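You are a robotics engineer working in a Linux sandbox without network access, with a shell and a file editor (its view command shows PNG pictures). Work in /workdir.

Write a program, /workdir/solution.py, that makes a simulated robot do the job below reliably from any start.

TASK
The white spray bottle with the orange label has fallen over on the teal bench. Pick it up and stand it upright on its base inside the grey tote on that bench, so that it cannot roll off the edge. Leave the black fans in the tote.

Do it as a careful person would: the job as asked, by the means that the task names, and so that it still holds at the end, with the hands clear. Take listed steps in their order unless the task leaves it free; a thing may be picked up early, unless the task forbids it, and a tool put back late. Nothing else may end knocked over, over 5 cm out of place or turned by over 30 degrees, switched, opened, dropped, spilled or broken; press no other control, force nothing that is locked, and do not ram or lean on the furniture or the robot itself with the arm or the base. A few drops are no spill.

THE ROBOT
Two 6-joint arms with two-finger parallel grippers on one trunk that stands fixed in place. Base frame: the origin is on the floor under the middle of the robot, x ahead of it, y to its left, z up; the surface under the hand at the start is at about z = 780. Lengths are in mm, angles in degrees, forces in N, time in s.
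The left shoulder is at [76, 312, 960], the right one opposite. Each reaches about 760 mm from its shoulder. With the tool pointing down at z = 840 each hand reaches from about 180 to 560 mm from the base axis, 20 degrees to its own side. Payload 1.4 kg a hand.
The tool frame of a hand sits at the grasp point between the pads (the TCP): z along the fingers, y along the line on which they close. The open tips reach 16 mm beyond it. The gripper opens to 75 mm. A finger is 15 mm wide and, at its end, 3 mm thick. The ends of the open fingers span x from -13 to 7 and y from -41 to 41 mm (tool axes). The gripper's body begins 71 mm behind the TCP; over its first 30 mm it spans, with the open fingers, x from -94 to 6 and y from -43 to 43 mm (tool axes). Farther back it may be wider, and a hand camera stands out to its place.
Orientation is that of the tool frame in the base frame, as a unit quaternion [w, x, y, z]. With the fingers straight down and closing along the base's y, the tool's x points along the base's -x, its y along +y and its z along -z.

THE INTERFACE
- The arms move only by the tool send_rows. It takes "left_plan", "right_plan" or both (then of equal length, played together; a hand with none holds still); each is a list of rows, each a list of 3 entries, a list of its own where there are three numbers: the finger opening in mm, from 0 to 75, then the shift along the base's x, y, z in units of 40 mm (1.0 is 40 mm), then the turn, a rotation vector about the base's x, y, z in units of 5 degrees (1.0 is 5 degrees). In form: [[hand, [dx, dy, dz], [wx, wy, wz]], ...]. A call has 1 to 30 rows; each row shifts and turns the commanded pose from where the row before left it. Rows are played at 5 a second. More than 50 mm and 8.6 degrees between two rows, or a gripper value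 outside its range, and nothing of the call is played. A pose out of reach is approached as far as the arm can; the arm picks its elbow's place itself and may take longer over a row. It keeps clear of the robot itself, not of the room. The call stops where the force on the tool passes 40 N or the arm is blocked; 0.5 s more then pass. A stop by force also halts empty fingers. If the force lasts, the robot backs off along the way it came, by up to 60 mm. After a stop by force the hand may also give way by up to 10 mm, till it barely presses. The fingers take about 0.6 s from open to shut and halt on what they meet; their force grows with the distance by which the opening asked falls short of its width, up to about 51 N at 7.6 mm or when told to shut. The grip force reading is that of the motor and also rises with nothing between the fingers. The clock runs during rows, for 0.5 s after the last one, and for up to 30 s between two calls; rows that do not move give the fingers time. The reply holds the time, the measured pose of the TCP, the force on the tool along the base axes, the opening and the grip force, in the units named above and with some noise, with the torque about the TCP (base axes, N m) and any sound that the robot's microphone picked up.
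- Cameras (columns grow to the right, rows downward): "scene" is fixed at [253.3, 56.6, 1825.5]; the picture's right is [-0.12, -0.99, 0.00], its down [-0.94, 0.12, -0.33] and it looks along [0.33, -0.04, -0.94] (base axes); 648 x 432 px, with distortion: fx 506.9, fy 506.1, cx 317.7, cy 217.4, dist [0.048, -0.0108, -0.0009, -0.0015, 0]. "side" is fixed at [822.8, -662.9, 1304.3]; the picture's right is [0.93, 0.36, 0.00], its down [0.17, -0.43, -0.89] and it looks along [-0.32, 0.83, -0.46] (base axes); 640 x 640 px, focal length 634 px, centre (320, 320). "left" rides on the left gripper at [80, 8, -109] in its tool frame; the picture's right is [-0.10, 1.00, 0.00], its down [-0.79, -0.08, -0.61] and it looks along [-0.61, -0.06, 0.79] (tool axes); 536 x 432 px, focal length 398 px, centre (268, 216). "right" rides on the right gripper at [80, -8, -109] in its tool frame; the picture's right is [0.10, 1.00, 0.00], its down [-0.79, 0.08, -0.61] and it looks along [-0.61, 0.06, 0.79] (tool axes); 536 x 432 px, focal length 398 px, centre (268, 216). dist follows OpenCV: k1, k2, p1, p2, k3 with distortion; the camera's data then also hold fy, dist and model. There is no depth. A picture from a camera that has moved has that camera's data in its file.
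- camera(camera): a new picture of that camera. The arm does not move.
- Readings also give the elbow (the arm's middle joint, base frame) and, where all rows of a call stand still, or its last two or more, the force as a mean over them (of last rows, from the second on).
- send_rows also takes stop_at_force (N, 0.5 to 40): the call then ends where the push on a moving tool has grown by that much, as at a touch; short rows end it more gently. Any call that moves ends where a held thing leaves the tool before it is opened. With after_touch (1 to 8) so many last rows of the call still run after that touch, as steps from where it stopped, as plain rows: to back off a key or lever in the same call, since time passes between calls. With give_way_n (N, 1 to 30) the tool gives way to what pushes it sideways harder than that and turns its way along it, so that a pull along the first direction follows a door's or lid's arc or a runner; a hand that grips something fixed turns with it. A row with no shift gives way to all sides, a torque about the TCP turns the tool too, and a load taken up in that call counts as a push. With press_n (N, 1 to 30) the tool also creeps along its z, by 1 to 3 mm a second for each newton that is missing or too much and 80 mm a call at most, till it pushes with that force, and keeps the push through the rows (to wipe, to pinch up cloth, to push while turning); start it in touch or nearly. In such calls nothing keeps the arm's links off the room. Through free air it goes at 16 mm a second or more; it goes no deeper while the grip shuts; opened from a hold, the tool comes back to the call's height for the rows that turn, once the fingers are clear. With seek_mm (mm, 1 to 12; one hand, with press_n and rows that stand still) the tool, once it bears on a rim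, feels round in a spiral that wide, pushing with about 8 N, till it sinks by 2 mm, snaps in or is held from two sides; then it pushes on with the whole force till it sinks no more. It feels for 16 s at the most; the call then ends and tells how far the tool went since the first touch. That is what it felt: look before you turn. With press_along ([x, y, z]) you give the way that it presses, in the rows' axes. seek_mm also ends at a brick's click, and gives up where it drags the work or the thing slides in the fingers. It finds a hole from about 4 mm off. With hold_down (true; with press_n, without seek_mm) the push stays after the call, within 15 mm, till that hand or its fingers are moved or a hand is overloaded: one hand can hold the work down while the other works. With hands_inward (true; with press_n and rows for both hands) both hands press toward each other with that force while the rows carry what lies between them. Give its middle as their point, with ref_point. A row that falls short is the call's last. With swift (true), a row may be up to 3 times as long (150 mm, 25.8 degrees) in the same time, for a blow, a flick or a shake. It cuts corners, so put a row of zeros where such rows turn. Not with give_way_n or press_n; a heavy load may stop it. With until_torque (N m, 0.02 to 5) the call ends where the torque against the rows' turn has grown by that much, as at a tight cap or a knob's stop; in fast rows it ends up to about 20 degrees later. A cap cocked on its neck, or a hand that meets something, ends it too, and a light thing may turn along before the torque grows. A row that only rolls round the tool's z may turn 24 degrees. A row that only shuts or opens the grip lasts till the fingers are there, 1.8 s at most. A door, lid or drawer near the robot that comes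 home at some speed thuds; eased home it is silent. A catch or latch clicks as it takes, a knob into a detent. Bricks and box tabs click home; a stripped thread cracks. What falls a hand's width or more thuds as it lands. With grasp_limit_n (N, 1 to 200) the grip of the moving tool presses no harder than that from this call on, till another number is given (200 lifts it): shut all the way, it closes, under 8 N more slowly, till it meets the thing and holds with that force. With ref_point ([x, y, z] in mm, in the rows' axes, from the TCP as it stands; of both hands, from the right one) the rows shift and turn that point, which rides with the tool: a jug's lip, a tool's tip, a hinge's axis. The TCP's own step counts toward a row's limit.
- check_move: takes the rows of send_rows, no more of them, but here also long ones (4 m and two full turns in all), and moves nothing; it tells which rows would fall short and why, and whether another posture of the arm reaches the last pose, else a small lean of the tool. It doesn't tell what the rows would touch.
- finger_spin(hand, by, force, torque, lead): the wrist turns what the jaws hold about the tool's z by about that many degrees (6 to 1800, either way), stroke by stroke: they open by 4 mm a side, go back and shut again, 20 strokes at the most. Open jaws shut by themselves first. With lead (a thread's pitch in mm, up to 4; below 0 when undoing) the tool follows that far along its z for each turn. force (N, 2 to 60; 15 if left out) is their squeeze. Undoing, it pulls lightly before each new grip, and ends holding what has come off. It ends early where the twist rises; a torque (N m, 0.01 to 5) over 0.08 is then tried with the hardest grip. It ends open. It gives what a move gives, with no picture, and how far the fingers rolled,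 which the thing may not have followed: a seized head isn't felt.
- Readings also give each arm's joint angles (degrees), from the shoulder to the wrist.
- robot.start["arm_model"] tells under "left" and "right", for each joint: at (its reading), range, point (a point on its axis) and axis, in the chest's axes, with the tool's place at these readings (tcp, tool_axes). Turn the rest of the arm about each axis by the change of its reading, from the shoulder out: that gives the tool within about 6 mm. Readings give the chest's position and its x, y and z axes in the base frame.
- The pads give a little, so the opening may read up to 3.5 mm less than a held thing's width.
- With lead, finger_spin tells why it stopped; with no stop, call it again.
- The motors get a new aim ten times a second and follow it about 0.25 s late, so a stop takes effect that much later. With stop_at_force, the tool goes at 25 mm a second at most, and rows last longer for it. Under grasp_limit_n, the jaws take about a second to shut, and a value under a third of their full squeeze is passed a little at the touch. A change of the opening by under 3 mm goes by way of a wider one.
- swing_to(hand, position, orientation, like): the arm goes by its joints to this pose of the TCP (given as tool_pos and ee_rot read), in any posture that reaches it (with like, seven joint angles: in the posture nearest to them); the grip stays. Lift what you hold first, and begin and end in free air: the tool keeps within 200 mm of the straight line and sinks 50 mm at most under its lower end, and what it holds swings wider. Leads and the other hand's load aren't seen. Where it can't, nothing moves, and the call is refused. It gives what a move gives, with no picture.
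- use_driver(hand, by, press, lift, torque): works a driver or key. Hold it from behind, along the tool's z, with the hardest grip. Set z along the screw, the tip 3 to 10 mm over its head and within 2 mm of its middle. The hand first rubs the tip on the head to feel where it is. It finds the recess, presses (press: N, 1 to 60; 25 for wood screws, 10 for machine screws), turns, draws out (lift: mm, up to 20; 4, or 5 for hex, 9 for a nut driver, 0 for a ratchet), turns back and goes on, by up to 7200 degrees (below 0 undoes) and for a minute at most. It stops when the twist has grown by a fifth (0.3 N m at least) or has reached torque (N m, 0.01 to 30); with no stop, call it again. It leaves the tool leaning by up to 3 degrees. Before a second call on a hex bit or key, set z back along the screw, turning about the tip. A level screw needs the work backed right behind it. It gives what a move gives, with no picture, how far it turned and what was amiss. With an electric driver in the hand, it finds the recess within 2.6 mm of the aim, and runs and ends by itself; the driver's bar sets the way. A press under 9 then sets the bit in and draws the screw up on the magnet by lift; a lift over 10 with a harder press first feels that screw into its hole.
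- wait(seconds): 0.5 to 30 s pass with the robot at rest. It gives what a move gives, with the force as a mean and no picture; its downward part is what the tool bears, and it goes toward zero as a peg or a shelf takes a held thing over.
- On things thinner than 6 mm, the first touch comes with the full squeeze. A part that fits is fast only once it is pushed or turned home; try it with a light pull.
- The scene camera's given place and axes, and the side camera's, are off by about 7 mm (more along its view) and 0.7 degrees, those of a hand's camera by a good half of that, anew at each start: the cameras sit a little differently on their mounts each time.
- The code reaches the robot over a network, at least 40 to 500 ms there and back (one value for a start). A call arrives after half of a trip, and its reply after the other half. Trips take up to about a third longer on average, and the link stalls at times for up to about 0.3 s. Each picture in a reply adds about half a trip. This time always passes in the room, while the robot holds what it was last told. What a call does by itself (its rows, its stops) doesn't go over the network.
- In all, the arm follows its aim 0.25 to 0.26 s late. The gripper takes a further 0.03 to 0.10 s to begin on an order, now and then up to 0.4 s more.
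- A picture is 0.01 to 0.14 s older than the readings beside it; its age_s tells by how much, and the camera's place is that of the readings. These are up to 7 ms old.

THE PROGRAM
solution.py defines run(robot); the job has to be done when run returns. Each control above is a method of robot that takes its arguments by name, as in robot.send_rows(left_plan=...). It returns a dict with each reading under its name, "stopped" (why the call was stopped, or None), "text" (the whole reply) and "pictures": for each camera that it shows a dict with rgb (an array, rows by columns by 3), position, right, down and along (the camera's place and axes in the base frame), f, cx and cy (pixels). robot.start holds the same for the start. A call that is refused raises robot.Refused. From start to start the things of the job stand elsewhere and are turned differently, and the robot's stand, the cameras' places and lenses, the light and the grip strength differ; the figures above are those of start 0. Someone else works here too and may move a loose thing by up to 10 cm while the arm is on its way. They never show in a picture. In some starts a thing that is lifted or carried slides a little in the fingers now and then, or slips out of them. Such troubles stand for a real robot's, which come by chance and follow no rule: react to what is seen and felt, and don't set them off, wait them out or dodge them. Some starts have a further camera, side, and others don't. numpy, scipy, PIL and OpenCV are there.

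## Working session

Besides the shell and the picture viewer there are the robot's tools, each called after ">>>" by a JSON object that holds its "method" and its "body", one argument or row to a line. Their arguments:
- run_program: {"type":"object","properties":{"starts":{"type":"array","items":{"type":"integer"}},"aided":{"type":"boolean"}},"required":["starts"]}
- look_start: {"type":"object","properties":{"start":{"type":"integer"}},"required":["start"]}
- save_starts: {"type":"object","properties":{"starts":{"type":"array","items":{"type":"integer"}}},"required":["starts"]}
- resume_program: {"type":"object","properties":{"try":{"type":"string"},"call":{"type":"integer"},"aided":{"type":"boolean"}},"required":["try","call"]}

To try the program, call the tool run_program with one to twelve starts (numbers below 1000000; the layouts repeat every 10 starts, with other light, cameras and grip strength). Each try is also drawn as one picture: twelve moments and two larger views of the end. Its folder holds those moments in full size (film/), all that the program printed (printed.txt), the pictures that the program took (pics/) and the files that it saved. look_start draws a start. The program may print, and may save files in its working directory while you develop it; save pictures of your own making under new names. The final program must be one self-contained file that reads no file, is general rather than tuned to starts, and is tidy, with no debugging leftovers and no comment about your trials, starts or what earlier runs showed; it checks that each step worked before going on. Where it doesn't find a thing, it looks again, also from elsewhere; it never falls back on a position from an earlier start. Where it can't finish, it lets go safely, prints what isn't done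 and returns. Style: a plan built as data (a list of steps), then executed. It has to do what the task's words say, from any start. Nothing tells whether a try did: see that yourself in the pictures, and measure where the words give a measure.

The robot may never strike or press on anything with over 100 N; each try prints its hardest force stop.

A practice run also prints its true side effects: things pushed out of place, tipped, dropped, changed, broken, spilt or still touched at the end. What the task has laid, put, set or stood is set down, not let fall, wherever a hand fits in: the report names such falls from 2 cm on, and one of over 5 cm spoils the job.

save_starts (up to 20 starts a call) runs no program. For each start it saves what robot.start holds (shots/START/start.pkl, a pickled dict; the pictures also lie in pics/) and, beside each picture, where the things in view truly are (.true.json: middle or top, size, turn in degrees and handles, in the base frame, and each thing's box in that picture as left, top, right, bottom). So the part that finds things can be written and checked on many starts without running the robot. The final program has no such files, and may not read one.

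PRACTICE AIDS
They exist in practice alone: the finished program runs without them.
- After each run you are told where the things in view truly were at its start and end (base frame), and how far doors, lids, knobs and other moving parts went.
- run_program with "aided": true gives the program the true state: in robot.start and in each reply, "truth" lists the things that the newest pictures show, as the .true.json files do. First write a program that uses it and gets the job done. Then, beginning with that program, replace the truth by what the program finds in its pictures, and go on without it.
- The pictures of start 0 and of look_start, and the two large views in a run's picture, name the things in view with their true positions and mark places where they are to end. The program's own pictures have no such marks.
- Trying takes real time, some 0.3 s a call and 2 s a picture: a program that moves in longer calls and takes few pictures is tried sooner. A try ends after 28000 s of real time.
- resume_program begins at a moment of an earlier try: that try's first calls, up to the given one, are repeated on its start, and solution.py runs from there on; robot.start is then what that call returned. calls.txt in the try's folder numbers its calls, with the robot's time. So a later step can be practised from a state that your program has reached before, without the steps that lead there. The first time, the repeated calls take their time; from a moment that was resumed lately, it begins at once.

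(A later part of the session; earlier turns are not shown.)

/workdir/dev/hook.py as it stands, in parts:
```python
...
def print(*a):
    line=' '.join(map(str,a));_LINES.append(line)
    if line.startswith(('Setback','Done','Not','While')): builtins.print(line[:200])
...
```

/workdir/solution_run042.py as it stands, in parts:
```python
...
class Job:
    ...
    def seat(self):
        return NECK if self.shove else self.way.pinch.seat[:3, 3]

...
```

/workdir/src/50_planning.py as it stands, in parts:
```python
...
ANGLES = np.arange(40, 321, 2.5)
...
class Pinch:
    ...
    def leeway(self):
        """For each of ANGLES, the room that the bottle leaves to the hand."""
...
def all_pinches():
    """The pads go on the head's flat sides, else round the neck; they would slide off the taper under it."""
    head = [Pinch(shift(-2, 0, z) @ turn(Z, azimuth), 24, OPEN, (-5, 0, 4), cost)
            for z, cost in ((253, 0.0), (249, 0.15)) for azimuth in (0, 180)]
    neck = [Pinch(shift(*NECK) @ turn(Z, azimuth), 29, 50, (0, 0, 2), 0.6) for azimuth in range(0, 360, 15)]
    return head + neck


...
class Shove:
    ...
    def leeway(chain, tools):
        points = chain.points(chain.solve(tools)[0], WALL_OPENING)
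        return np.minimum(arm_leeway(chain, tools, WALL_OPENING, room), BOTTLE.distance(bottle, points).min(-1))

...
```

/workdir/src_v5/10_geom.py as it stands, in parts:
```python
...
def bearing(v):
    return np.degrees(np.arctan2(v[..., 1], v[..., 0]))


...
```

```bash
cd /workdir && grep -v "^ *sight" runs/044_start411/dev.txt | cut -c1-260 | sed -n '1,75p' | tail -n 48
```

```text
     move l t=98.5 n=2 w=0.0 at [ 357.  231. 1056.] err [-0.9 -0.9  8.6] [-0.4 -1.3  0. ] dq [ 0.5 -0.8 -0.5  0.   0.5  0. ] gap 74.9
Step: check that nothing has moved
Step: look at the bottle closely
Step: close in on it
     move l t=103.0 n=3 w=0.0 at [ 428.  230. 1027.] err [ 0.   0.6 -0.3] [-0.1  0.1  0.3] dq [ 0.   0.  -0.   0.1  0.3  0.2] gap 74.9
     move l t=105.6 n=3 w=0.0 at [ 484.  224. 1025.] err [ 0.5 -0.6  1. ] [-0.1 -0.4  0.1] dq [ 0.1  0.1  0.1 -0.6  0.2  0.1] gap 74.9
     skew [0.1 1.4 0.6] offs [[20.0, 1.0, -1.0], [20.0, 1.0, -1.0]] miss [-0.2 -0.6  0.9]
Step: pinch it firmly
     fingers (0, 200.0) gap 24.0 force 57.7 at [ 486.  223. 1030.]
Step: lift it
     move l t=115.1 n=9 w=8.0 at [ 486.  230. 1054.] err [-0.6  2.  -1.2] [ 0.5 -0.1  0.6] dq [-0.1 -0.4  0.4  0.3  0.6 -0.6] gap 23.9 model [2.4 2.3 6.5 2. ] q [ -9.   1. 121. -14.  29. -16.] lag [1.8 1.7 6.4 1.6]
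     move l t=120.4 n=8 w=8.0 at [ 488.  227. 1200.] err [ 0.8 -1.5  2.4] [-0.4 -0.6 -0.4] dq [ 0.1  0.1  0.2 -1.4 -0.5  0.7] gap 23.9 model [2.4 2.4 6.5 1.9] q [ -9.   1.  89.  17.  28. -15.] lag [1.4 2.1 6.6 2.2]
     observe [491. 222. 937.] up [ 1.  1. 57.] yaw -53 skew [0.7 2.  0.7] offs [[20.0, 1.0, -4.0], [6.0, 7.0, -0.0]] fans 3 tote [735.  52.] | err head [ 5.  7. -1.] base [ 3.  9. -1.] rot [0.5 0.4 0.2] true tilt 1.3
Step: choose its spot
   way 0.47 left seat [ -2.   0. 253.] az 0 ang 100.0->100.0 end [608.  48. 784.] up [ 0.  0. 57.] yaw -74 top 943 lean 6 1s
Step: carry it over the spot
     move l t=126.7 n=8 w=8.0 at [ 568.   66. 1251.] err [-9.   2.  48.5] [-1.3 -9.6 -0.7] dq [-0.1 -2.1 -2.7 -3.9 -0.8 -1. ] gap 0.0 model [0. 0. 0. 0.] q [ 10.  32.  46.  13.  25. -15.] lag [2.4 2.4 6.3 0.9]
Setback: the move was stopped in row 20 (left hand): the held thing left the tool; the commanded pose is now the measured one
     fingers (75.0,) gap 75.2 force 0.1 at [ 570.   66. 1246.]
     move l t=133.7 n=8 w=0.0 at [ 539.  172. 1281.] err [-2.1  0.1  9.3] [-0.5 -1.5 -0.1] dq [-0.1 -0.6  0.6 -4.1 -0.2  2.7] gap 75.2
     move l t=142.5 n=1 w=0.0 at [ 304.  475. 1151.] err [-5.8 -0.4  3.3] [0.  0.4 0. ] dq [-0.6 -0.2 -0.9  1.5 -0.2 -0.6] gap 75.2
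   look True scene tote (array([729.,  56.]), -0.3, [[787.0, 34.0], [800.0, 172.0], [792.0, -77.0]]) bottle [682. 214. 817.] up [ -3. -57.  -2.] yaw 177 | mid err [-14.  10.   1.] 40s
   shove 7.71 pinched True hold [-58. 192. 883.] move [-81.6   4.8] 16.0 16s
Step: go near the bottle
     fingers (58.0,) gap 57.8 force 0.0 at [ 308.  472. 1152.]
     move l t=177.5 n=2 w=0.0 at [496.  96. 920.] err [-2.4 -1.1  0.7] [-0.1  0.3  0.1] dq [ 0.3 -0.4  0.1  0.6  0.3  0.4] gap 57.8
Step: check that nothing has moved
Step: look at the bottle closely
Setback: the hand's camera does not show the bottle where it should be
     fingers (58.0,) gap 57.8 force 0.1 at [496.  96. 920.]
     move l t=184.8 n=3 w=0.0 at [478. 105. 998.] err [-0.9  0.4 -2. ] [0.2 0.1 0.1] dq [ 0.1 -0.   0.3 -0.1  0.3 -0. ] gap 57.8
     move l t=191.6 n=1 w=0.0 at [ 308.  477. 1152.] err [-1.6  2.4  3.8] [ 0.5 -0.4  0.6] dq [-0.4 -0.1 -0.6  0.1  0.2  0. ] gap 57.8
   look True scene tote (array([729.,  56.]), -0.3, [[787.0, 34.0], [800.0, 172.0], [792.0, -77.0]]) bottle [682. 214. 817.] up [ -3. -57.  -2.] yaw 177 | mid err [-14.  10.   1.] 21s
   shove 7.71 pinched True hold [-58. 192. 883.] move [-81.6   4.8] 16.0 25s
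Step: go near the bottle
     move l t=223.8 n=2 w=0.0 at [498.  96. 920.] err [-0.9 -0.3  0.2] [-0.1 -0.1  0. ] dq [ 0.1 -0.2  0.3 -0.2  0.1  0.1] gap 57.8
Step: check that nothing has moved
Step: look at the bottle closely
Setback: the hand's camera does not show the bottle where it should be
     fingers (58.0,) gap 57.8 force 0.0 at [497.  96. 919.]
     move l t=231.0 n=3 w=0.0 at [479. 106. 998.] err [-0.1  1.2 -1. ] [ 0.2  0.4 -0. ] dq [-0.2  0.1 -0.2  0.5 -0.1 -0.2] gap 57.8
     move l t=237.8 n=1 w=0.0 at [ 307.  476. 1150.] err [-2.7  1.3  1.9] [ 0.1 -0.2  0.3] dq [-0.6 -0.3 -0.2  0.2 -0.2 -0.2] gap 57.8
   look True scene tote (array([729.,  56.]), -0.3, [[787.0, 34.0], [800.0, 172.0], [792.0, -77.0]]) bottle [682. 214. 817.] up [ -3. -57.  -2.] yaw 177 | mid err [-14.  10.   1.] 17s
   shove 7.74 pinched True hold [-58. 192. 883.] move [-81.6   4.8] 16.0 7s
Step: go near the bottle
     move l t=267.2 n=2 w=0.0 at [496.  96. 918.] err [-2.3 -0.3 -1.4] [ 0.   0.2 -0. ] dq [ 0.2 -0.2  0.5 -0.1  0.1  0.1] gap 57.8
Step: check that nothing has moved
Step: look at the bottle closely
```

View /workdir/runs/044_start411/film.png

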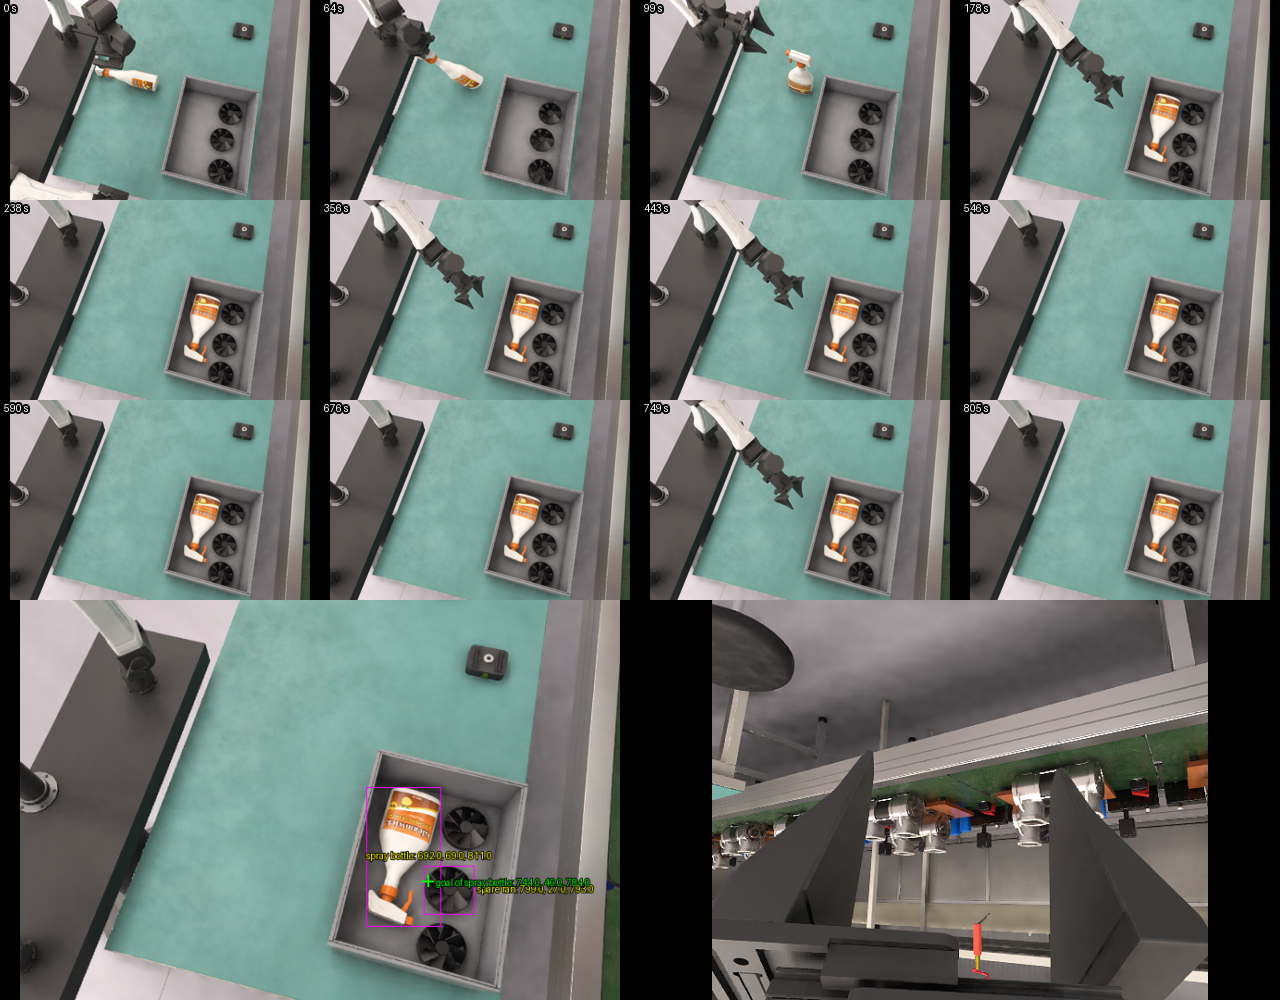

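```bash
cd /workdir && grep -n -E "sight" runs/044_start411/dev.txt | cut -c1-230 | sed -n '8,19p'; echo; grep -v "^ *sight" runs/044_start401/dev.txt | grep -E "^(Step: (pinch|lift|carry|lower|tip|slide|take hold)|Setback|While|   (look|way|shove))|     move .* w=[1-9]" | cut -c1-250 | sed -n '6,80p'
```

```text
41:     sight a=0.76 moved [ 0.8 -0.  -0.1] [0.3 1.  0. ] tcp_b [ -7.   -0.6 249.7] z_b [56.7 -0.  -8.5] | err head [ 1.  9. -5.] base [-5. 11. -5.] rot [0.4 1.4 1.1] true tilt 0.5
45:     sight a=0.92 moved [0.6 3.5 0.4] [-0.7  0.2 -0.1] tcp_b [ -6.5  -4.7 250.2] z_b [56.7 -0.1 -8.4] | err head [ 2. 10. -0.] base [ 1. 10. -0.] rot [-0.1  0.3  0.9] true tilt 0.6
48:     sight a=0.93 moved [-0.3 -0.1 -4.6] [0.1 0.2 0.2] tcp_b [ -6.5  -4.4 254.8] z_b [56.7 -0.2 -8.1] | err head [5. 7. 1.] base [ 7. 11.  1.] rot [ 0.8 -0.4  0.1] true tilt 1.2
50:     sight a=0.93 moved [-0.3  0.5 -6.8] [-0.   0.2 -0.1] tcp_b [ -5.8  -4.5 261.6] z_b [56.7 -0.1 -8. ] | err head [5. 6. 1.] base [6. 8. 1.] rot [ 0.5 -0.3 -0.4] true tilt 1.3
67:     sight a=0.00 moved [ -4.1  24.9 -42.2] [ 0.  0. -0.] tcp_b [ 172.8 -152.2  147.4] z_b [-45.8  28.5  19.4] | err head [-16.  35. -45.] base [-20.  35. -38.] rot [ 1.5 -2.2  0.9] true tilt 90.5
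78:     sight a=0.00 moved [ -7.6  17.2 -42.1] [ 0. -0. -0.] tcp_b [ 168.3 -151.3  138.6] z_b [-45.9  28.1  19.5] | err head [-19.  27. -45.] base [-24.  27. -38.] rot [ 1.5 -2.2  0.9] true tilt 90.5
89:     sight a=0.00 moved [ -3.9  25.3 -42.5] [ 0. -0. -0.] tcp_b [ 173.5 -149.8  147.1] z_b [-45.9  28.3  19.5] | err head [-16.  35. -45.] base [-20.  35. -38.] rot [ 1.5 -2.   0.9] true tilt 90.5
100:     sight a=0.01 moved [  6.8  44.4 -37.8] [ 0. -0. -0.] tcp_b [ 183.1 -146.1  166.5] z_b [-45.9  28.3  19.4] | err head [ -5.  54. -40.] base [ -9.  55. -33.] rot [ 1.5 -2.1  0.9] true tilt 90.5
111:     sight a=0.00 moved [  7.3  46.  -40.6] [0. 0. 0.] tcp_b [ 181.7 -151.2  169.6] z_b [-45.9  28.   19.7] | err head [ -5.  56. -43.] base [ -9.  56. -36.] rot [ 1.5 -2.1  0.9] true tilt 90.5
122:     sight a=0.00 moved [ -3.7  24.  -41. ] [ 0. -0. -0.] tcp_b [ 172.  -150.1  147.5] z_b [-45.9  28.   19.7] | err head [-16.  34. -44.] base [-20.  34. -36.] rot [ 1.5 -2.1  0.9] true tilt 90.5
133:     sight a=0.00 moved [-14.8   3.9 -44.4] [0. 0. 0.] tcp_b [ 161.8 -154.8  127.1] z_b [-45.7  28.1  20. ] | err head [-27.  14. -47.] base [-31.  14. -40.] rot [ 1.5 -2.2  0.9] true tilt 90.5
144:     sight a=0.00 moved [ -4.1  24.4 -42. ] [0. 0. 0.] tcp_b [ 172.7 -151.6  145.8] z_b [-45.8  28.3  19.6] | err head [-16.  34. -45.] base [-20.  35. -37.] rot [ 1.5 -2.2  0.9] true tilt 90.5

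   look True scene tote (array([729.,  51.]), 0.3, [[787.0, 53.0], [800.0, -70.0], [798.0, 173.0]]) bottle [473. 217. 780.] up [ 0. -0. 57.] yaw -6 | err head [ 2.  5. -0.] base [-1.  5. -0.] rot [ 0.   0.5 -0.4] true tilt 0.5 43s
   way 0.95 left seat [ -2.   0. 253.] az 0 ang 100.0->100.0 end [681. 113. 784.] up [ 0.  0. 57.] yaw 30 top 945 lean 10 25s
Step: pinch it firmly
Step: lift it
     move l t=138.9 n=9 w=8.0 at [ 459.  213. 1047.] err [-3.   1.2 -2.6] [0.6 0.7 0.1] dq [ 0.2 -0.2  0.5  0.6  0.3 -0.1] gap 23.8 model [ 2.2  2.2  5.6 -2.7] q [ 33.  -1. 122.  -8. 157.  21.] lag [ 1.5  1.9  5.  -3.1]
     move l t=145.4 n=8 w=8.0 at [ 463.  214. 1196.] err [0.8 1.5 1.6] [ 0.  -0.1  0.2] dq [-0.2  0.1 -0.3 -0.1  0.  -0.2] gap 23.8 model [ 2.2  2.2  5.6 -2.7] q [ 33.  -1.  88.  26. 156.  22.] lag [ 1.3  2.4  5.6 -2.8]
   way 2.19 left seat [ -2.   0. 253.] az 0 ang 100.0->100.0 end [680.  97. 784.] up [ 0.  0. 57.] yaw 30 top 946 lean 10 1s
Step: carry it over the spot
     move l t=155.3 n=8 w=8.0 at [ 633.  102. 1191.] err [-2.  0. -0.] [0.2 0.  0.3] dq [ 0.2 -0.5  1.  -0.6  0.5 -0.2] gap 23.8 model [ 3.6  2.5  8.1 -0.6] q [ 33.  43.  39.  14. 152.  11.] lag [ 2.7  2.3  8.1 -0.7]
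   way 1.29 left seat [ -2.   0. 253.] az 0 ang 100.0->100.0 end [657.  58. 784.] up [ 0.  0. 57.] yaw 17 top 945 lean 6 1s
     move l t=163.1 n=8 w=8.0 at [ 628.   57. 1183.] err [ 0.9 -4.1 -7.3] [ 0.3  0.9 -0.6] dq [ 0.2  0.6 -0.1  0.7 -0.5  0.3] gap 23.8 model [ 3.6  2.6  8.7 -0.7] q [ 35.  40.  42.  16. 140.   9.] lag [ 2.3  3.4  8.1 -0.3]
     move l t=166.5 n=1 w=8.0 at [ 627.   62. 1145.] err [  0.7   1.  -46.1] [ 5.5  7.4 -0.6] dq [-0.2  1.8  1.6  5.3 -0.7 -0.8] gap 23.5 model [ 1.8  1.6  5.3 -0.7] q [ 34.  42.  44.  20. 140.   8.] lag [ 2.9  3.2  8.8 -0.8]
Setback: the move was stopped in row 9 (left hand): the arm was blocked; the commanded pose is now the measured one
   look True scene tote (array([729.,  51.]), 0.3, [[787.0, 53.0], [800.0, -70.0], [798.0, 173.0]]) bottle [462. 227. 780.] up [-0.  0. 57.] yaw -4 | err head [ 2.  5. -0.] base [-0.  5. -0.] rot [ 0.   0.5 -0.2] true tilt 0.5 30s
   way 1.08 left seat [ -2.   0. 249.] az 0 ang 100.0->100.0 end [681. 113. 784.] up [ 0.  0. 57.] yaw 30 top 945 lean 10 9s
Step: pinch it firmly
Step: lift it
     move l t=236.1 n=9 w=8.0 at [ 451.  224. 1043.] err [-1.5 -0.  -2.8] [ 0.8  0.8 -0.6] dq [ 0.1 -0.2  0.6 -0.3 -0.4 -1. ] gap 24.0 model [ 2.1  2.2  5.4 -2.8] q [ 33.  -3. 125.  -7. 157.  22.] lag [-1.9  1.8 -5.2  0.5]
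     move l t=240.2 n=8 w=8.0 at [ 452.  230. 1165.] err [  0.5   6.  -26.6] [-4.4 -9.3  2.5] dq [ -0.2  -4.8  16.8 -23.2   2.6  -1.1] gap 0.0 model [0. 0. 0. 0.] q [ 32.  -8. 107.   5. 159.  23.] lag [-0.3  0.7 -5.5  0.3]
Setback: the move was stopped in row 10 (left hand): the held thing left the tool; the commanded pose is now the measured one
While backing off: the way is out of the arm's reach
   look True scene tote (array([729.,  51.]), 0.3, [[787.0, 53.0], [800.0, -70.0], [798.0, 173.0]]) bottle [457. 236. 780.] up [-0.  0. 57.] yaw 37 | err head [ 1.  4. -0.] base [ 0.  4. -0.] rot [-0.1  0.1 -0. ] true tilt 0.1 10s
   way 1.32 right seat [ -2.   0. 253.] az 0 ang 80.0->80.0 end [673. -39. 784.] up [ 0.  0. 57.] yaw 60 top 940 lean 0 5s
Step: pinch it firmly
Step: lift it
     move r t=301.8 n=9 w=8.0 at [ 444.  229. 1051.] err [ -2.2  -0.9 -16.7] [-2.6  1.9  0.4] dq [ 0.   0.   1.   2.7 -0.4 -0.8] gap 23.5 model [ 0.   1.   2.7 -0.4] q [ 43.  48.  73. -41.  42.   9.] lag [ 3.1  2.3  7.7 -0.7]
Setback: the move was stopped in row 30 (right hand): the arm was blocked; the commanded pose is now the measured one
   look True scene tote (array([729.,  51.]), 0.2, [[787.0, 53.0], [799.0, -70.0], [802.0, 170.0]]) bottle [445. 216. 780.] up [ 0. -0. 57.] yaw 94 | err head [ 2.  5. -0.] base [ 2.  2. -0.] rot [-0.5 -0.   0.2] true tilt 0.5 10s
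   way 1.48 right seat [ -2.   0. 249.] az 0 ang 80.0->80.0 end [657.  65. 784.] up [ 0.  0. 57.] yaw 75 top 945 lean 10 4s
Step: pinch it firmly
Step: lift it
     move r t=371.4 n=9 w=8.0 at [ 428.  221. 1037.] err [  0.5   0.6 -22.8] [-2.8  2.5  0.1] dq [ 0.   1.1  0.4  2.6 -0.2 -0.5] gap 23.6 model [ 1.1  0.4  2.6 -0.2] q [ 43.  46.  79. -45.  39.  10.] lag [ 3.1 -0.   4.7 -1.3]
Setback: the move was stopped in row 18 (right hand): the arm was blocked; the commanded pose is now the measured one
   look True scene tote (array([729.,  51.]), 0.3, [[787.0, 53.0], [800.0, -70.0], [798.0, 173.0]]) bottle [438. 205. 780.] up [ 0. -0. 57.] yaw 100 | err head [ 2.  4. -0.] base [ 2.  3. -0.] rot [-0.3 -0.   0.6] true tilt 0.3 10s
   way 1.61 right seat [ -2.   0. 253.] az 0 ang 80.0->80.0 end [657.  65. 784.] up [ 0.  0. 57.] yaw 75 top 945 lean 10 3s
Step: pinch it firmly
Step: lift it
     move r t=442.9 n=9 w=8.0 at [ 416.  201. 1143.] err [-3.3 -7.  80.3] [ 8.7 -9.4 -1.5] dq [-0.1 -4.3 -2.9 -5.2  1.4 -0.4] gap 0.0 model [0. 0. 0. 0.] q [ 41.  42.  76. -59.  34.  15.] lag [ 3.  -0.2  3.6 -1.6]
Setback: the move was stopped in row 16 (right hand): the held thing left the tool; the commanded pose is now the measured one
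   look True scene tote (array([729.,  51.]), 0.3, [[787.0, 53.0], [800.0, -70.0], [798.0, 173.0]]) bottle [435. 202. 780.] up [ 0. -0. 57.] yaw 101 | err head [ 2.  4. -0.] base [ 2.  3. -0.] rot [-0.3 -0.   0.5] true tilt 0.3 10s
   way 1.75 right seat [  0.   0. 198.] az -90 ang 90.0->90.0 end [657.  17. 784.] up [ 0.  0. 57.] yaw 75 top 943 lean 6 4s
Step: pinch it firmly
Step: lift it
     move r t=521.5 n=9 w=8.0 at [418. 193. 994.] err [ -2.2  -2.8 -22.9] [-4.6  2.4  0.3] dq [ 0.   0.7  0.4  4.6 -0.3  0.7] gap 32.2 model [0.7 0.4 4.6 0. ] q [ 67.  43.  84. -31. 147.   0.] lag [ 3.1  2.3  6.7 -0.4]
Setback: the move was stopped in row 17 (right hand): the arm was blocked; the commanded pose is now the measured one
   look True scene tote (array([729.,  51.]), 0.2, [[787.0, 53.0], [799.0, -70.0], [802.0, 170.0]]) bottle [423. 185. 780.] up [-0.  0. 57.] yaw 98 | err head [ 1.  5. -0.] base [ 2.  4. -0.] rot [-0.1 -0.   0.2] true tilt 0.1 10s
   way 1.59 right seat [ -2.   0. 249.] az 0 ang 90.0->90.0 end [665. -15. 784.] up [ 0.  0. 57.] yaw 75 top 945 lean 10 2s
Step: pinch it firmly
Step: lift it
     move r t=596.2 n=9 w=8.0 at [ 406.  190. 1059.] err [ 0.8  0.7 -3.5] [-0.3  0.2 -0.2] dq [ 0.   0.3 -0.   0.2  0.2 -0.2] gap 23.7 model [ 3.4  2.5  7.4 -0.1] q [ 41.  36.  84. -31.  33.   0.] lag [ 5.3 -0.8 -3.2 -0.7]
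     move r t=602.3 n=8 w=8.0 at [ 403.  187. 1198.] err [-2.8 -2.1  7.8] [ 0.7 -0.7  0.1] dq [-0.  -0.9  0.3 -0.6 -0.1  0.1] gap 23.7 model [3.4 2.5 7.4 0. ] q [41. 34. 56. -1. 33. -0.] lag [ 5.9 -1.2 -2.9 -0.4]
   way 0.63 right seat [ -2.   0. 249.] az 0 ang 90.0->90.0 end [651. -10. 784.] up [ 0.  0. 57.] yaw 75 top 948 lean 10 0s
Step: carry it over the spot
     move r t=608.3 n=8 w=8.0 at [ 400.  187. 1192.] err [-0.2  0.6 -1.6] [-0.3  0.3  0.2] dq [ 0.   0.3 -0.4  0.6 -0.1 -0.1] gap 23.7 model [3.4 2.5 7.3 0. ] q [41. 34. 56.  1. 32. -1.] lag [ 5.  -0.8 -3.6 -0.5]
Step: lower it
     move r t=618.9 n=14 w=4.0 at [ 580.    4. 1155.] err [-70.3  16.6 125.4] [2.2 0.6 4.7] dq [  2.8 -16.7   3.7   8.6  -1.9   5.1] gap 23.4 model [ 1.6  0.5  5.3 -1. ] q [ 16.  38.  60. -11.  26.   3.] lag [25.2 -6.8 -6.  -0.5]
Setback: the move was stopped in row 30 (right hand): the arm was blocked; the commanded pose is now the measured one
While backing off: the move was stopped in row 30 (right hand): the arm was blocked; the commanded pose is now the measured one
   look True scene tote (array([729.,  51.]), 0.3, [[787.0, 50.0], [800.0, -70.0], [798.0, 173.0]]) bottle [439. 131. 780.] up [ 0.  0. 57.] yaw 100 | err head [ 2.  5. -0.] base [ 3.  4. -0.] rot [-0.3 -0.  -0. ] true tilt 0.3 9s
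   way 1.88 left seat [  0.   0. 198.] az -90 ang 90.0->90.0 end [665.  49. 784.] up [ 0.  0. 57.] yaw 105 top 940 lean 0 2s
Step: pinch it firmly
Step: lift it
     move l t=699.9 n=9 w=8.0 at [429. 129. 991.] err [ 0.3  0.5 -2.7] [0.4 0.7 0.1] dq [-0.1 -0.  -0.3  1.4 -0.   0.5] gap 29.7 model [ 2.2  2.1  7.4 -0.1] q [ 44.   4. 145. -57. 144.   1.] lag [ 2.1  1.6  5.5 -0.5]
     move l t=706.5 n=8 w=8.0 at [ 430.  129. 1133.] err [ 0.3  1.1 -1.9] [0.3 0.3 0.1] dq [-0.2 -0.   0.2  0.2 -0.1 -0. ] gap 29.7 model [ 2.2  2.5  7.4 -0.2] q [ 44. -12. 124. -20. 144.   1.] lag [ 1.9  2.   6.9 -0.3]
   way 0.48 left seat [  0.   0. 198.] az -90 ang 90.0->90.0 end [649.  66. 784.] up [ 0.  0. 57.] yaw 105 top 940 lean 0 0s
Step: carry it over the spot
     move l t=716.6 n=8 w=8.0 at [ 647.   57. 1141.] err [-2.3 -2.6  4.7] [-0.  -0.3 -0.2] dq [ 0.4 -0.2 -0.4  0.2  0.2 -0.2] gap 29.3 model [ 3.6  2.6  7.9 -0.1] q [ 34.  40.  59.  -8. 139.  -0.] lag [ 3.3  1.8  8.1 -0.3]
Step: lower it
     move l t=725.0 n=12 w=8.0 at [ 649.   63. 1015.] err [ 0.3  0.6 -0.6] [ 0.  -0.1  0. ] dq [-0.1  0.1  0.2 -0.5 -0.1 -0.2] gap 29.3 model [ 3.6  2.5  8.  -0.1] q [ 33.  44.  81. -34. 138.   0.] lag [ 3.1  1.3  8.5 -0.1]
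   look True scene tote (array([729.,  51.]), 0.3, [[787.0, 50.0], [800.0, -70.0], [798.0, 173.0]]) bottle [655.  67. 784.] up [ 0. -0. 57.] yaw 106 | mid err [ 1.  7. -0.] 11s
```

View /workdir/runs/044_start401/film.png

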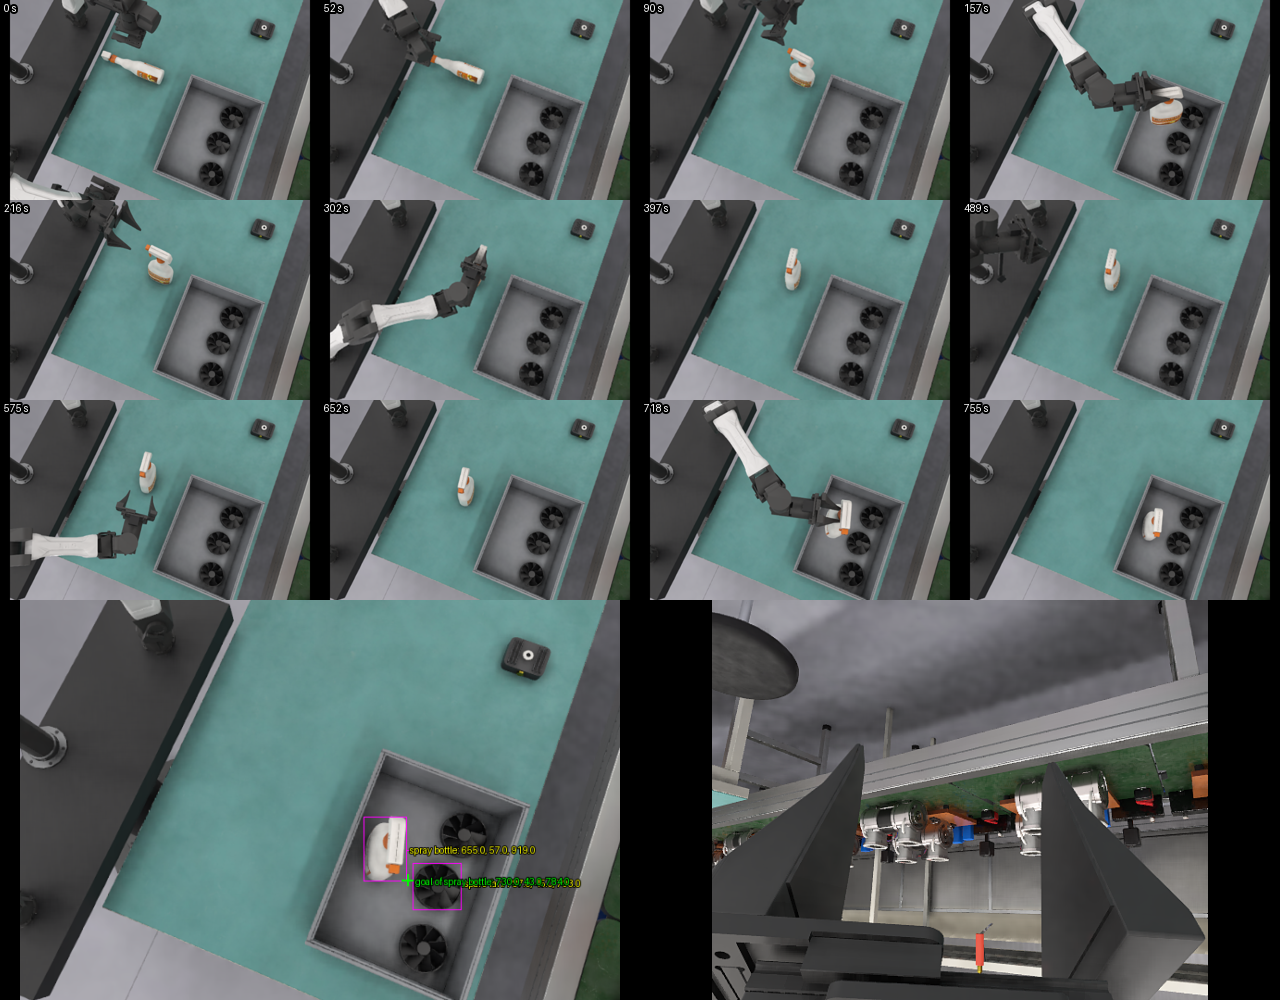

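```bash
cd /workdir && cat > dev/slides.py <<'E'
import re,glob,sys,numpy as np
first=int(sys.argv[1]) if len(sys.argv)>1 else 25
tot=0;allmax=[]
for f in sorted(glob.glob('runs/*/dev.txt')):
    if int(f.split('/')[1][:3])<first: continue
    seq=None;out=[]
    for l in open(f):
        if l.startswith('Step: pinch it firmly'): seq=[];end=''
        elif seq is not None:
            m=re.search(r'sight a=(\S+) .*tcp_b \[([^\]]*)\]',l)
            if m: seq.append((float(m[1]),*map(float,m[2].split())))
            if l.startswith(('Step: check that it stands','Setback')):
                out.append((seq,l.strip()[:90]));seq=None
    for seq,end in out:
        if len(seq)<2: continue
        s=np.array(seq);tot+=1
        d=s[:,3]-s[0,3];allmax.append(d.max())
        if np.abs(d).max()>3.0: print(f.split('/')[1],'z0',s[0,3],'dz',d[1:].round(1).tolist(),'dx',(s[1:,1]-s[0,1]).round(0).tolist(),'a',s[:,0].min(),'|',end[6:] if end.startswith('Setb') else 'ok')
print(tot,np.percentile(allmax,[5,50,75,90,95,99]))
E
python3 dev/slides.py 28 | cut -c1-230
```

```text
033_start86 z0 242.4 dz [0.0, 5.9, 6.1, 10.3, 10.1] dx [1.0, 0.0, 1.0, 1.0, 2.0] a 0.75 | ok
037_start90 z0 246.5 dz [-0.4, 0.1, 5.4] dx [-0.0, 1.0, 0.0] a 0.86 | k: FORCED DROP 0.40
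038_start123 z0 246.9 dz [0.0, -0.2, 5.1, 7.6, 7.7, 7.3] dx [0.0, 0.0, 1.0, 1.0, 2.0, 2.0] a 0.81 | ok
038_start125 z0 244.8 dz [-0.3, 6.0, 6.0, 14.2, 14.2] dx [-0.0, 0.0, 0.0, -0.0, -0.0] a 0.83 | ok
038_start135 z0 250.3 dz [3.0, 3.6, 2.4, 2.5, 2.0] dx [-0.0, -0.0, -0.0, -0.0, -1.0] a 0.85 | ok
041_start152 z0 249.1 dz [0.3, 5.4, 5.4, 11.3, 11.1] dx [0.0, 0.0, 0.0, 0.0, -0.0] a 0.86 | ok
041_start154 z0 247.2 dz [-0.5, 6.2, 15.8, 15.5, 15.4] dx [-0.0, 1.0, 1.0, 1.0, 1.0] a 0.87 | ok
041_start161 z0 248.0 dz [0.0, 4.1, 5.0, 4.4, 4.5] dx [0.0, 0.0, 1.0, 0.0, 1.0] a 0.82 | ok
044_start401 z0 194.3 dz [0.9, 1.9, 5.7, 5.3, 5.0] dx [-0.0, -0.0, -0.0, 0.0, -0.0] a 0.88 | ok
044_start405 z0 241.9 dz [-0.4, -0.6, 6.0, 12.6, 12.1] dx [-0.0, -0.0, 1.0, 2.0, 2.0] a 0.85 | ok
044_start411 z0 250.2 dz [4.6, 11.4] dx [0.0, 1.0] a 0.92 | k: the move was stopped in row 20 (left hand): the held thing left the tool; the com
044_start412 z0 248.0 dz [-0.5, 6.4, 13.9, 13.8, 14.0, 14.2] dx [0.0, 0.0, -0.0, -1.0, -1.0, -0.0] a 0.85 | ok
53 [ 0.     0.3    1.    11.1   13.24  14.968]
```

```bash
cd /workdir && sed -n '1,/^class Room/p' src/20_things.py
```

```text
# ---------------------------------------------------------------- the bottle
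# Its frame: origin in the middle of the base, z up through the neck, the
# nozzle toward -x, the front label toward -y.

WHITE, ORANGE = 1, 2
WEIGHT = 8.0
BALANCE = np.array([0.0, 0.0, 85.0])
NECK = np.array([0.0, 0.0, 198.0])
MIDDLE = np.array([0.0, 0.0, 135.0])
SECTIONS = [  # z, half width along x, half width along y
    (0, 47, 25), (5, 52, 28.4), (12, 52.5, 29), (98, 52, 29), (110, 49.7, 27.5),
    (120, 45.3, 25.3), (135, 37.5, 21), (150, 29.5, 19.7), (165, 21.5, 20),
    (180, 14, 14.4), (186, 14, 14), (209, 13.6, 13.5)]
SQUARENESS = 2.7


def bottle_solids():
    """The bottle as convex pieces with their colours, the belly first."""
    rings = [ring(z, a, b, np.interp(z, [120, 180], [SQUARENESS, 2])) for z, a, b in SECTIONS]
    body = [np.vstack(rings[i:j + 1]) for i, j in ((0, 5), (5, 6), (6, 8), (8, 9), (9, 11))]
    head = [slab(outline, 11.8, 1.5) for outline in (
        [(-44.5, 249), (-43.5, 270), (22, 267), (31, 259.5), (14, 237), (-10.5, 238)],
        [(10.5, 237.5), (21, 267), (31, 259.5), (39, 229.5), (33.5, 225.5)])]
    collar = [drum(16.1, 208.5, 226), drum(10.7, 226, 238)]
    nozzle = [slab([(-58.5, 252), (-58.5, 266.5), (-44.5, 266.5), (-44.5, 252)], 7.5, 1)]
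    trigger = [slab(outline, 6.6, 1) for outline in (
        [(-40.5, 246.5), (-32, 244.5), (-40, 222), (-47, 221)],
        [(-39.5, 222), (-47, 222), (-43.5, 201.5), (-39, 201)])]
    return ([(piece, WHITE) for piece in body + head]
            + [(piece, ORANGE) for piece in collar + nozzle + trigger])


def label_strips():
    """The orange parts of both labels as flat strips, with their normals."""
    strips = []
    for side, x0, x1, z0, z1 in ((-1, -47.5, 47.5, 13, 98), (1, -44.5, 44.5, 79, 86),
                                 (1, -44.5, -41, 17, 79), (1, 41, 44.5, 17, 79)):
        xs = np.linspace(x0, x1, int((x1 - x0) / 15) + 2)
        ys = side * 29 * (1 - np.abs(xs / 52) ** SQUARENESS) ** (1 / SQUARENESS)
        for a, b in itertools.pairwise(zip(xs, ys)):
            normal = side * np.array([a[1] - b[1], b[0] - a[0], 0])
            strips.append((np.array([(*end, z) for end in (a, b) for z in (z0, z1)]), normal))
    return strips


class BottleModel:
    """The bottle's shape, for drawing it and for keeping clear of it."""

    CELL, CORNER = 2.0, np.array([-110.0, -80.0, -50.0])

    def __init__(self):
        solids, strips = bottle_solids(), label_strips()
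        self.solids = [piece for piece, _ in solids]
        pieces = self.solids + [piece for piece, _ in strips]
        self.corners = np.vstack(pieces)
        self.starts = np.cumsum([0] + [len(piece) for piece in pieces])
        self.colour = np.array([0] + [c for _, c in solids] + [ORANGE] * len(strips), np.uint8)
        self.centres = np.array([piece.mean(0) for piece in pieces])
        self.normals = np.array([normal for _, normal in strips])
        self.points = np.vstack([ring(*section, SQUARENESS, 12) for section in
                                 SECTIONS[::2] + [(40, 52, 29), (70, 52, 29), (98, 52, 29)]]
                                + [cloud(self.solids[5:], 25)[::4]])
        self.field = self._distance_field()

    def _distance_field(self):
        grid = np.indices((110, 80, 185)).transpose(1, 2, 3, 0) * self.CELL + self.CORNER
        free = np.ones(grid.shape[:3], bool)
        for solid in self.solids:
            low, high = ((f(solid, 0) - self.CORNER) // self.CELL for f in (np.min, np.max))
            part = tuple(slice(int(a), int(b) + 2) for a, b in zip(low, high))
            planes = faces(solid)
            free[part] &= (grid[part] @ planes[:, :3].T + planes[:, 3]).max(-1) > 0.5
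        outside, inside = (ndimage.distance_transform_edt(m, self.CELL) for m in (free, ~free))
        return (outside - inside).astype(np.float32)

    def distance(self, bottle, points):
        """How far points are from the bottle at this pose; below 0 inside it."""
        cells = (apply(inv(bottle), points) - self.CORNER) / self.CELL
        nearest = np.clip(np.round(cells), 0, np.array(self.field.shape) - 1).astype(int)
        return self.field[tuple(np.moveaxis(nearest, -1, 0))] + self.CELL * np.maximum(
            norm(cells - nearest) - 1, 0) * 0.5

    def lowest(self, bottle):
        return apply(bottle, self.corners)[..., 2].min(-1)

    def back_to_front(self, eye):
        """The pieces that an eye (in the bottle's frame) may see, in painting order."""
        count = len(self.solids)
        depth = norm(self.centres - eye)
        depth[count:] = depth[0] - 0.01
        facing = ((eye - self.centres[count:]) * self.normals).sum(1) > 0
        shown = np.concatenate([np.ones(count, bool), facing])
        return [i for i in np.argsort(-depth) if shown[i]]


BOTTLE = BottleModel()

# ------------------------------------------------------------ bench and tote
# The tote's frame: origin under its middle at z = 0, y along its length.

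BENCH, TOTE_FLOOR, RIM = 780.0, 784.0, 900.0
TOTE_OUTER, TOTE_INNER = np.array([150.0, 200.0]), np.array([134.0, 184.0])
RIM_WIDTH = 12.0
FAN_RADIUS, FAN_TOP = 47.0, 802.0
STAND = box((-60, 178), (-425, 425), (830, 895))


def beyond(a, b):
    """Signed distance from a shape, given those along two directions square to each other."""
    return np.sqrt(np.maximum(a, 0) ** 2 + np.maximum(b, 0) ** 2) + np.minimum(np.maximum(a, b), 0)


def outside_box(points, half):
    """Signed distance from a box or rectangle round the origin."""
    overs = [np.abs(points[..., i]) - extent for i, extent in enumerate(half)]
    return reduce(beyond, overs)


@dataclass
class Room:
```

```bash
cd /workdir && cp -r src src_v6 && grep -E "skew" runs/044_start401/dev.txt | cut -c1-120 | grep -v observe; cat > dev/x_neck.py <<'E'

_pt=plan_transfer
def plan_transfer(chains,pinches,*a): return _pt(chains,[p for p in pinches if p.seat[2,3]<240],*a)
E
python3 - <<'E'
import importlib.util,numpy as np,sys
src=''.join(open(f'/workdir/src/{n}').read() for n in ['10_geom.py','20_things.py','30_chain.py','40_vision.py','50_planning.py'])
g={'__name__':'m'};import types;m=types.ModuleType('m');sys.modules['m']=m;exec(src,m.__dict__)
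np.set_printoptions(suppress=True,linewidth=250,precision=0)
P=m.all_pinches()
sel=np.isin(m.ANGLES,[60,70,80,90,100,110,120,130,140,220,240,250,260,270,280,290])
print(m.ANGLES[sel])
for p in P[:4]+P[4::2]: print(p.seat[2,3],round(float(m.bearing(p.seat[:3,0]))),p.leeway[sel])
E
cat src/30_chain.py
```

```text
     skew [0.2 1.8 1.4] offs [[-8.0, 3.0, 7.0], [-8.0, 3.0, 7.0]] miss [-1.1  0.3 -0.9]
     skew [0.2 0.5 1.2] offs [[-7.0, 2.0, -6.0], [-7.0, 2.0, -6.0]] miss [-0.7 -0.8 -0.1]
     skew [0.2 0.4 0.9] offs [[-7.0, 2.0, -6.0], [-7.0, 2.0, -6.0]] miss [-0.7 -1.1  0.2]
     skew [ 3.5 -1.3  0.4] offs [[-14.0, -1.0, 14.0], [-14.0, -1.0, 14.0]] miss [1.5 1.1 0.9]
     skew [ 4.  -0.9  1.9] offs [[-18.0, 8.0, 12.0], [-18.0, 8.0, 12.0]] miss [0.3 0.6 0.6]
     skew [ 4.5 -1.2  1.7] offs [[-18.0, 6.0, 11.0], [-18.0, 6.0, 11.0]] miss [-1.7  1.8 -0.8]
     skew [ 2.3  0.1 -0.7] offs [[-11.0, -6.0, 19.0], [-11.0, -6.0, 19.0]] miss [-2.1 -1.2 -6.2]
     skew [ 3.6 -0.5  2.7] offs [[-19.0, 9.0, 13.0], [-19.0, 9.0, 13.0]] miss [ 1.1  0.9 -0.7]
     skew [-0.1  1.2  1. ] offs [[-7.0, -0.0, -7.0], [-7.0, -0.0, -7.0]] miss [-1.2 -1.  -2.8]
[ 60.  70.  80.  90. 100. 110. 120. 130. 140. 220. 240. 250. 260. 270. 280. 290.]
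253.0 0 [  2.  22.  24.  22.  20.  18.  20.  27.  33.  34.  34.  33.  32. -inf -inf -inf]
253.0 180 [ -3.  22.  32.  34.  34.  34.  33.  33.  33.  29.  23.  24.  19.  20. -inf -inf]
249.0 0 [  2.  22.  24.  23.  20.  18.  17.  23.  31.  33.  33.  32.  31. -inf -inf -inf]
249.0 180 [ -4.  21.  32.  33.  33.  33.  32.  31.  31.  26.  22.  21.  17. -inf -inf -inf]
198.0 0 [-inf -inf -inf -inf -inf -inf -inf -inf -inf -inf  16.  16. -inf -inf -inf -inf]
198.0 30 [-inf -inf -inf -inf -inf -inf -inf -inf -inf -inf  14.  17.  17. -inf -inf -inf]
198.0 60 [-inf -inf -inf -inf -inf -inf -inf -inf -inf -inf  14.  17.  16. -inf -inf -inf]
198.0 90 [ 16.  15.  14.  12. -inf -inf -inf -inf -inf  14.  16.  16.  16. -inf -inf -inf]
198.0 120 [-inf -inf -inf -inf -inf -inf -inf -inf -inf -inf -inf -inf -inf -inf -inf -inf]
198.0 150 [-inf -inf -inf -inf -inf -inf -inf -inf -inf -inf -inf -inf -inf -inf -inf -inf]
198.0 180 [-inf -inf -inf -inf -inf -inf -inf -inf -inf -inf  12.  16. -inf -inf -inf -inf]
198.0 -150 [-inf -inf -inf -inf -inf -inf -inf -inf -inf -inf -inf -inf -inf -inf -inf -inf]
198.0 -120 [-inf -inf -inf -inf -inf -inf -inf -inf -inf -inf -inf -inf -inf -inf -inf -inf]
198.0 -90 [ 16.  15.  14.  12. -inf -inf -inf -inf -inf  14.  16.  16.  16. -inf -inf -inf]
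198.0 -60 [-inf -inf -inf -inf -inf -inf -inf -inf -inf -inf  14.  17.  16. -inf -inf -inf]
198.0 -30 [-inf -inf -inf -inf -inf -inf -inf -inf -inf -inf  14.  17.  17. -inf -inf -inf]
# ------------------------------------------------------------ the arm's model

SIDES = {"left": 1, "right": -1}
SHOULDER_OFFSET, UPPER_ARM, FOREARM, FOREARM_BEND, WRIST = 20.0, 264.0, 252.3, 13.76, 74.0
TOOL_OFFSET = np.array([44.0, 0.0, 166.4])
GIVE = np.array([0.75, 0.75, 0.75, 5.5, 5.5, 5.5])  # how each joint yields, degrees per N m
FRICTION = np.array([0.22, 0.65, 0.55, 0.65, 0.3, 0.18])  # how far each joint trails its aim
OPEN = 75.0


def finger_solids(gap):
    blade = [(5, 16, 3), (-9, 16, 3), (5, -20, 11), (-58, -38, 8), (5, -71, 30), (-58, -71, 28)]
    heel = [(-58, -38, 8), (-100, -54, 20), (-100, -71, 20), (-58, -71, 28)]
    return [np.array([(x, side * (gap / 2 + y), z) for x, z, thick in part for y in (0, thick)])
            for side in (-1, 1) for part in (blade, heel)]


def camera_solids(side):
    lens = 8 * side
    return [box((-14, 80), (lens - 5, lens + 5), (-123, -113)),
            apply(shift(87, lens, -118) @ turn(Y, -38), box(*[(-11, 11)] * 3))]


PALM = [box((-94, 6), (-50, 50), (-101, -71)), apply(shift(-TOOL_OFFSET[0]), drum(32, -200, -101, 8))]
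LINKS = [[box((-38, 38), (-38, 38), (40, UPPER_ARM + 35))],
         [box((-70, 30), (-38, 38), (-20, FOREARM + 10))],
         [box((-87, -32), (-33, 33), (-50, 33)), box((-38, 38), (-52, 52), (-110, -42))]]


class Chain:
    """Kinematics and shape of one arm; q holds its six joint angles."""

    def __init__(self, hand, start):
        model = start["arm_model"][hand]
        self.hand, self.side = hand, SIDES[hand]
        self.low, self.high = np.delete(model["range"], 2, axis=0).T
        self.low[2] = FOREARM_BEND
        self.foot = np.add(start["chest position"], [*model["point"][0][:2], model["point"][1][2]])
        self.link_points = [cloud(solids, 45) for solids in LINKS[1:]]
        self.clouds = {}

    def frames(self, q):
        """The frames of upper arm, forearm, wrist and tool."""
        q = np.moveaxis(np.asarray(q, float), -1, 0)
        upper = shift(*self.foot) @ turn(Z, -self.side * q[0]) @ shift(SHOULDER_OFFSET) @ turn(Y, q[1])
        fore = upper @ shift(z=UPPER_ARM) @ turn(Y, q[2] - FOREARM_BEND)
        wrist = fore @ shift(z=FOREARM) @ turn(Y, q[3] + FOREARM_BEND) @ shift(z=WRIST)
        hand = wrist @ turn(X, self.side * (90 - q[4])) @ turn(Z, -self.side * q[5])
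        return upper, fore, wrist, hand @ shift(*TOOL_OFFSET)

    def tool(self, q):
        return self.frames(q)[3]

    def solve(self, T, least_bend=0.0):
        """Joint angles for tool poses, and the slack left to the nearest joint
        limit (degrees) or to the arm's full stretch (mm): below 0 is out of reach."""
        centre = apply(T, -TOOL_OFFSET) - self.foot
        swing = bearing(centre)
        R = (turn(Z, -swing) @ T)[..., :3, :3]
        pitch = np.arctan2(R[..., 0, 2], R[..., 2, 2])
        lean = np.degrees(np.arcsin(np.clip(R[..., 1, 2], -1, 1)))
        out = norm(centre[..., :2]) - SHOULDER_OFFSET - WRIST * np.sin(pitch)
        up = centre[..., 2] - WRIST * np.cos(pitch)
        span = np.hypot(out, up)
        bend = np.arccos(np.clip((span ** 2 - UPPER_ARM ** 2 - FOREARM ** 2) / (2 * UPPER_ARM * FOREARM),
                                 -1, np.cos(np.radians(least_bend))))
        shoulder = np.degrees(np.arctan2(out, up) - np.arctan2(
            FOREARM * np.sin(bend), UPPER_ARM + FOREARM * np.cos(bend)))
        elbow = np.degrees(bend) + FOREARM_BEND
        across = R[..., 0, :] * np.cos(pitch)[..., None] - R[..., 2, :] * np.sin(pitch)[..., None]
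        q = np.stack([-self.side * swing, shoulder, elbow,
                      wrap(np.degrees(pitch) - shoulder - elbow),
                      90 + self.side * lean, self.side * bearing(across)], -1)
        slack = np.minimum(q - self.low, self.high - q).min(-1)
        return q, np.minimum(slack, UPPER_ARM + FOREARM - span)

    def sag(self, q, place):
        """How far the joints yield to each newton of weight at a place in the tool frame."""
        upper, fore, wrist, tool = self.frames(q)
        load = apply(tool, place)
        joints = [(upper, Y, 0), (upper, Y, 1), (fore, Y, 1), (wrist @ shift(z=-WRIST), Y, 1),
                  (wrist, X, -self.side), (tool @ shift(*-TOOL_OFFSET), Z, -self.side)]
        torques = [sense * np.cross(load - frame[..., :3, 3], frame[..., :3, axis])[..., 2]
                   for frame, axis, sense in joints]
        return GIVE * np.stack(torques, -1) / 1000

    def solids(self, q, gap):
        """The whole arm as convex solids in the base frame."""
        groups = LINKS + [PALM + finger_solids(gap) + camera_solids(self.side)]
        return [apply(frame, solid) for frame, group in zip(self.frames(q), groups) for solid in group]

    def points(self, q, gap):
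        """Points all over forearm, wrist and hand, in the base frame."""
        if gap not in self.clouds:
            self.clouds[gap] = np.vstack([cloud(PALM, 26), cloud(camera_solids(self.side), 12),
                                          cloud(finger_solids(gap), 18)])
        groups = self.link_points + [self.clouds[gap]]
        return np.concatenate([apply(*pair) for pair in zip(self.frames(q)[1:], groups)], -2)
```

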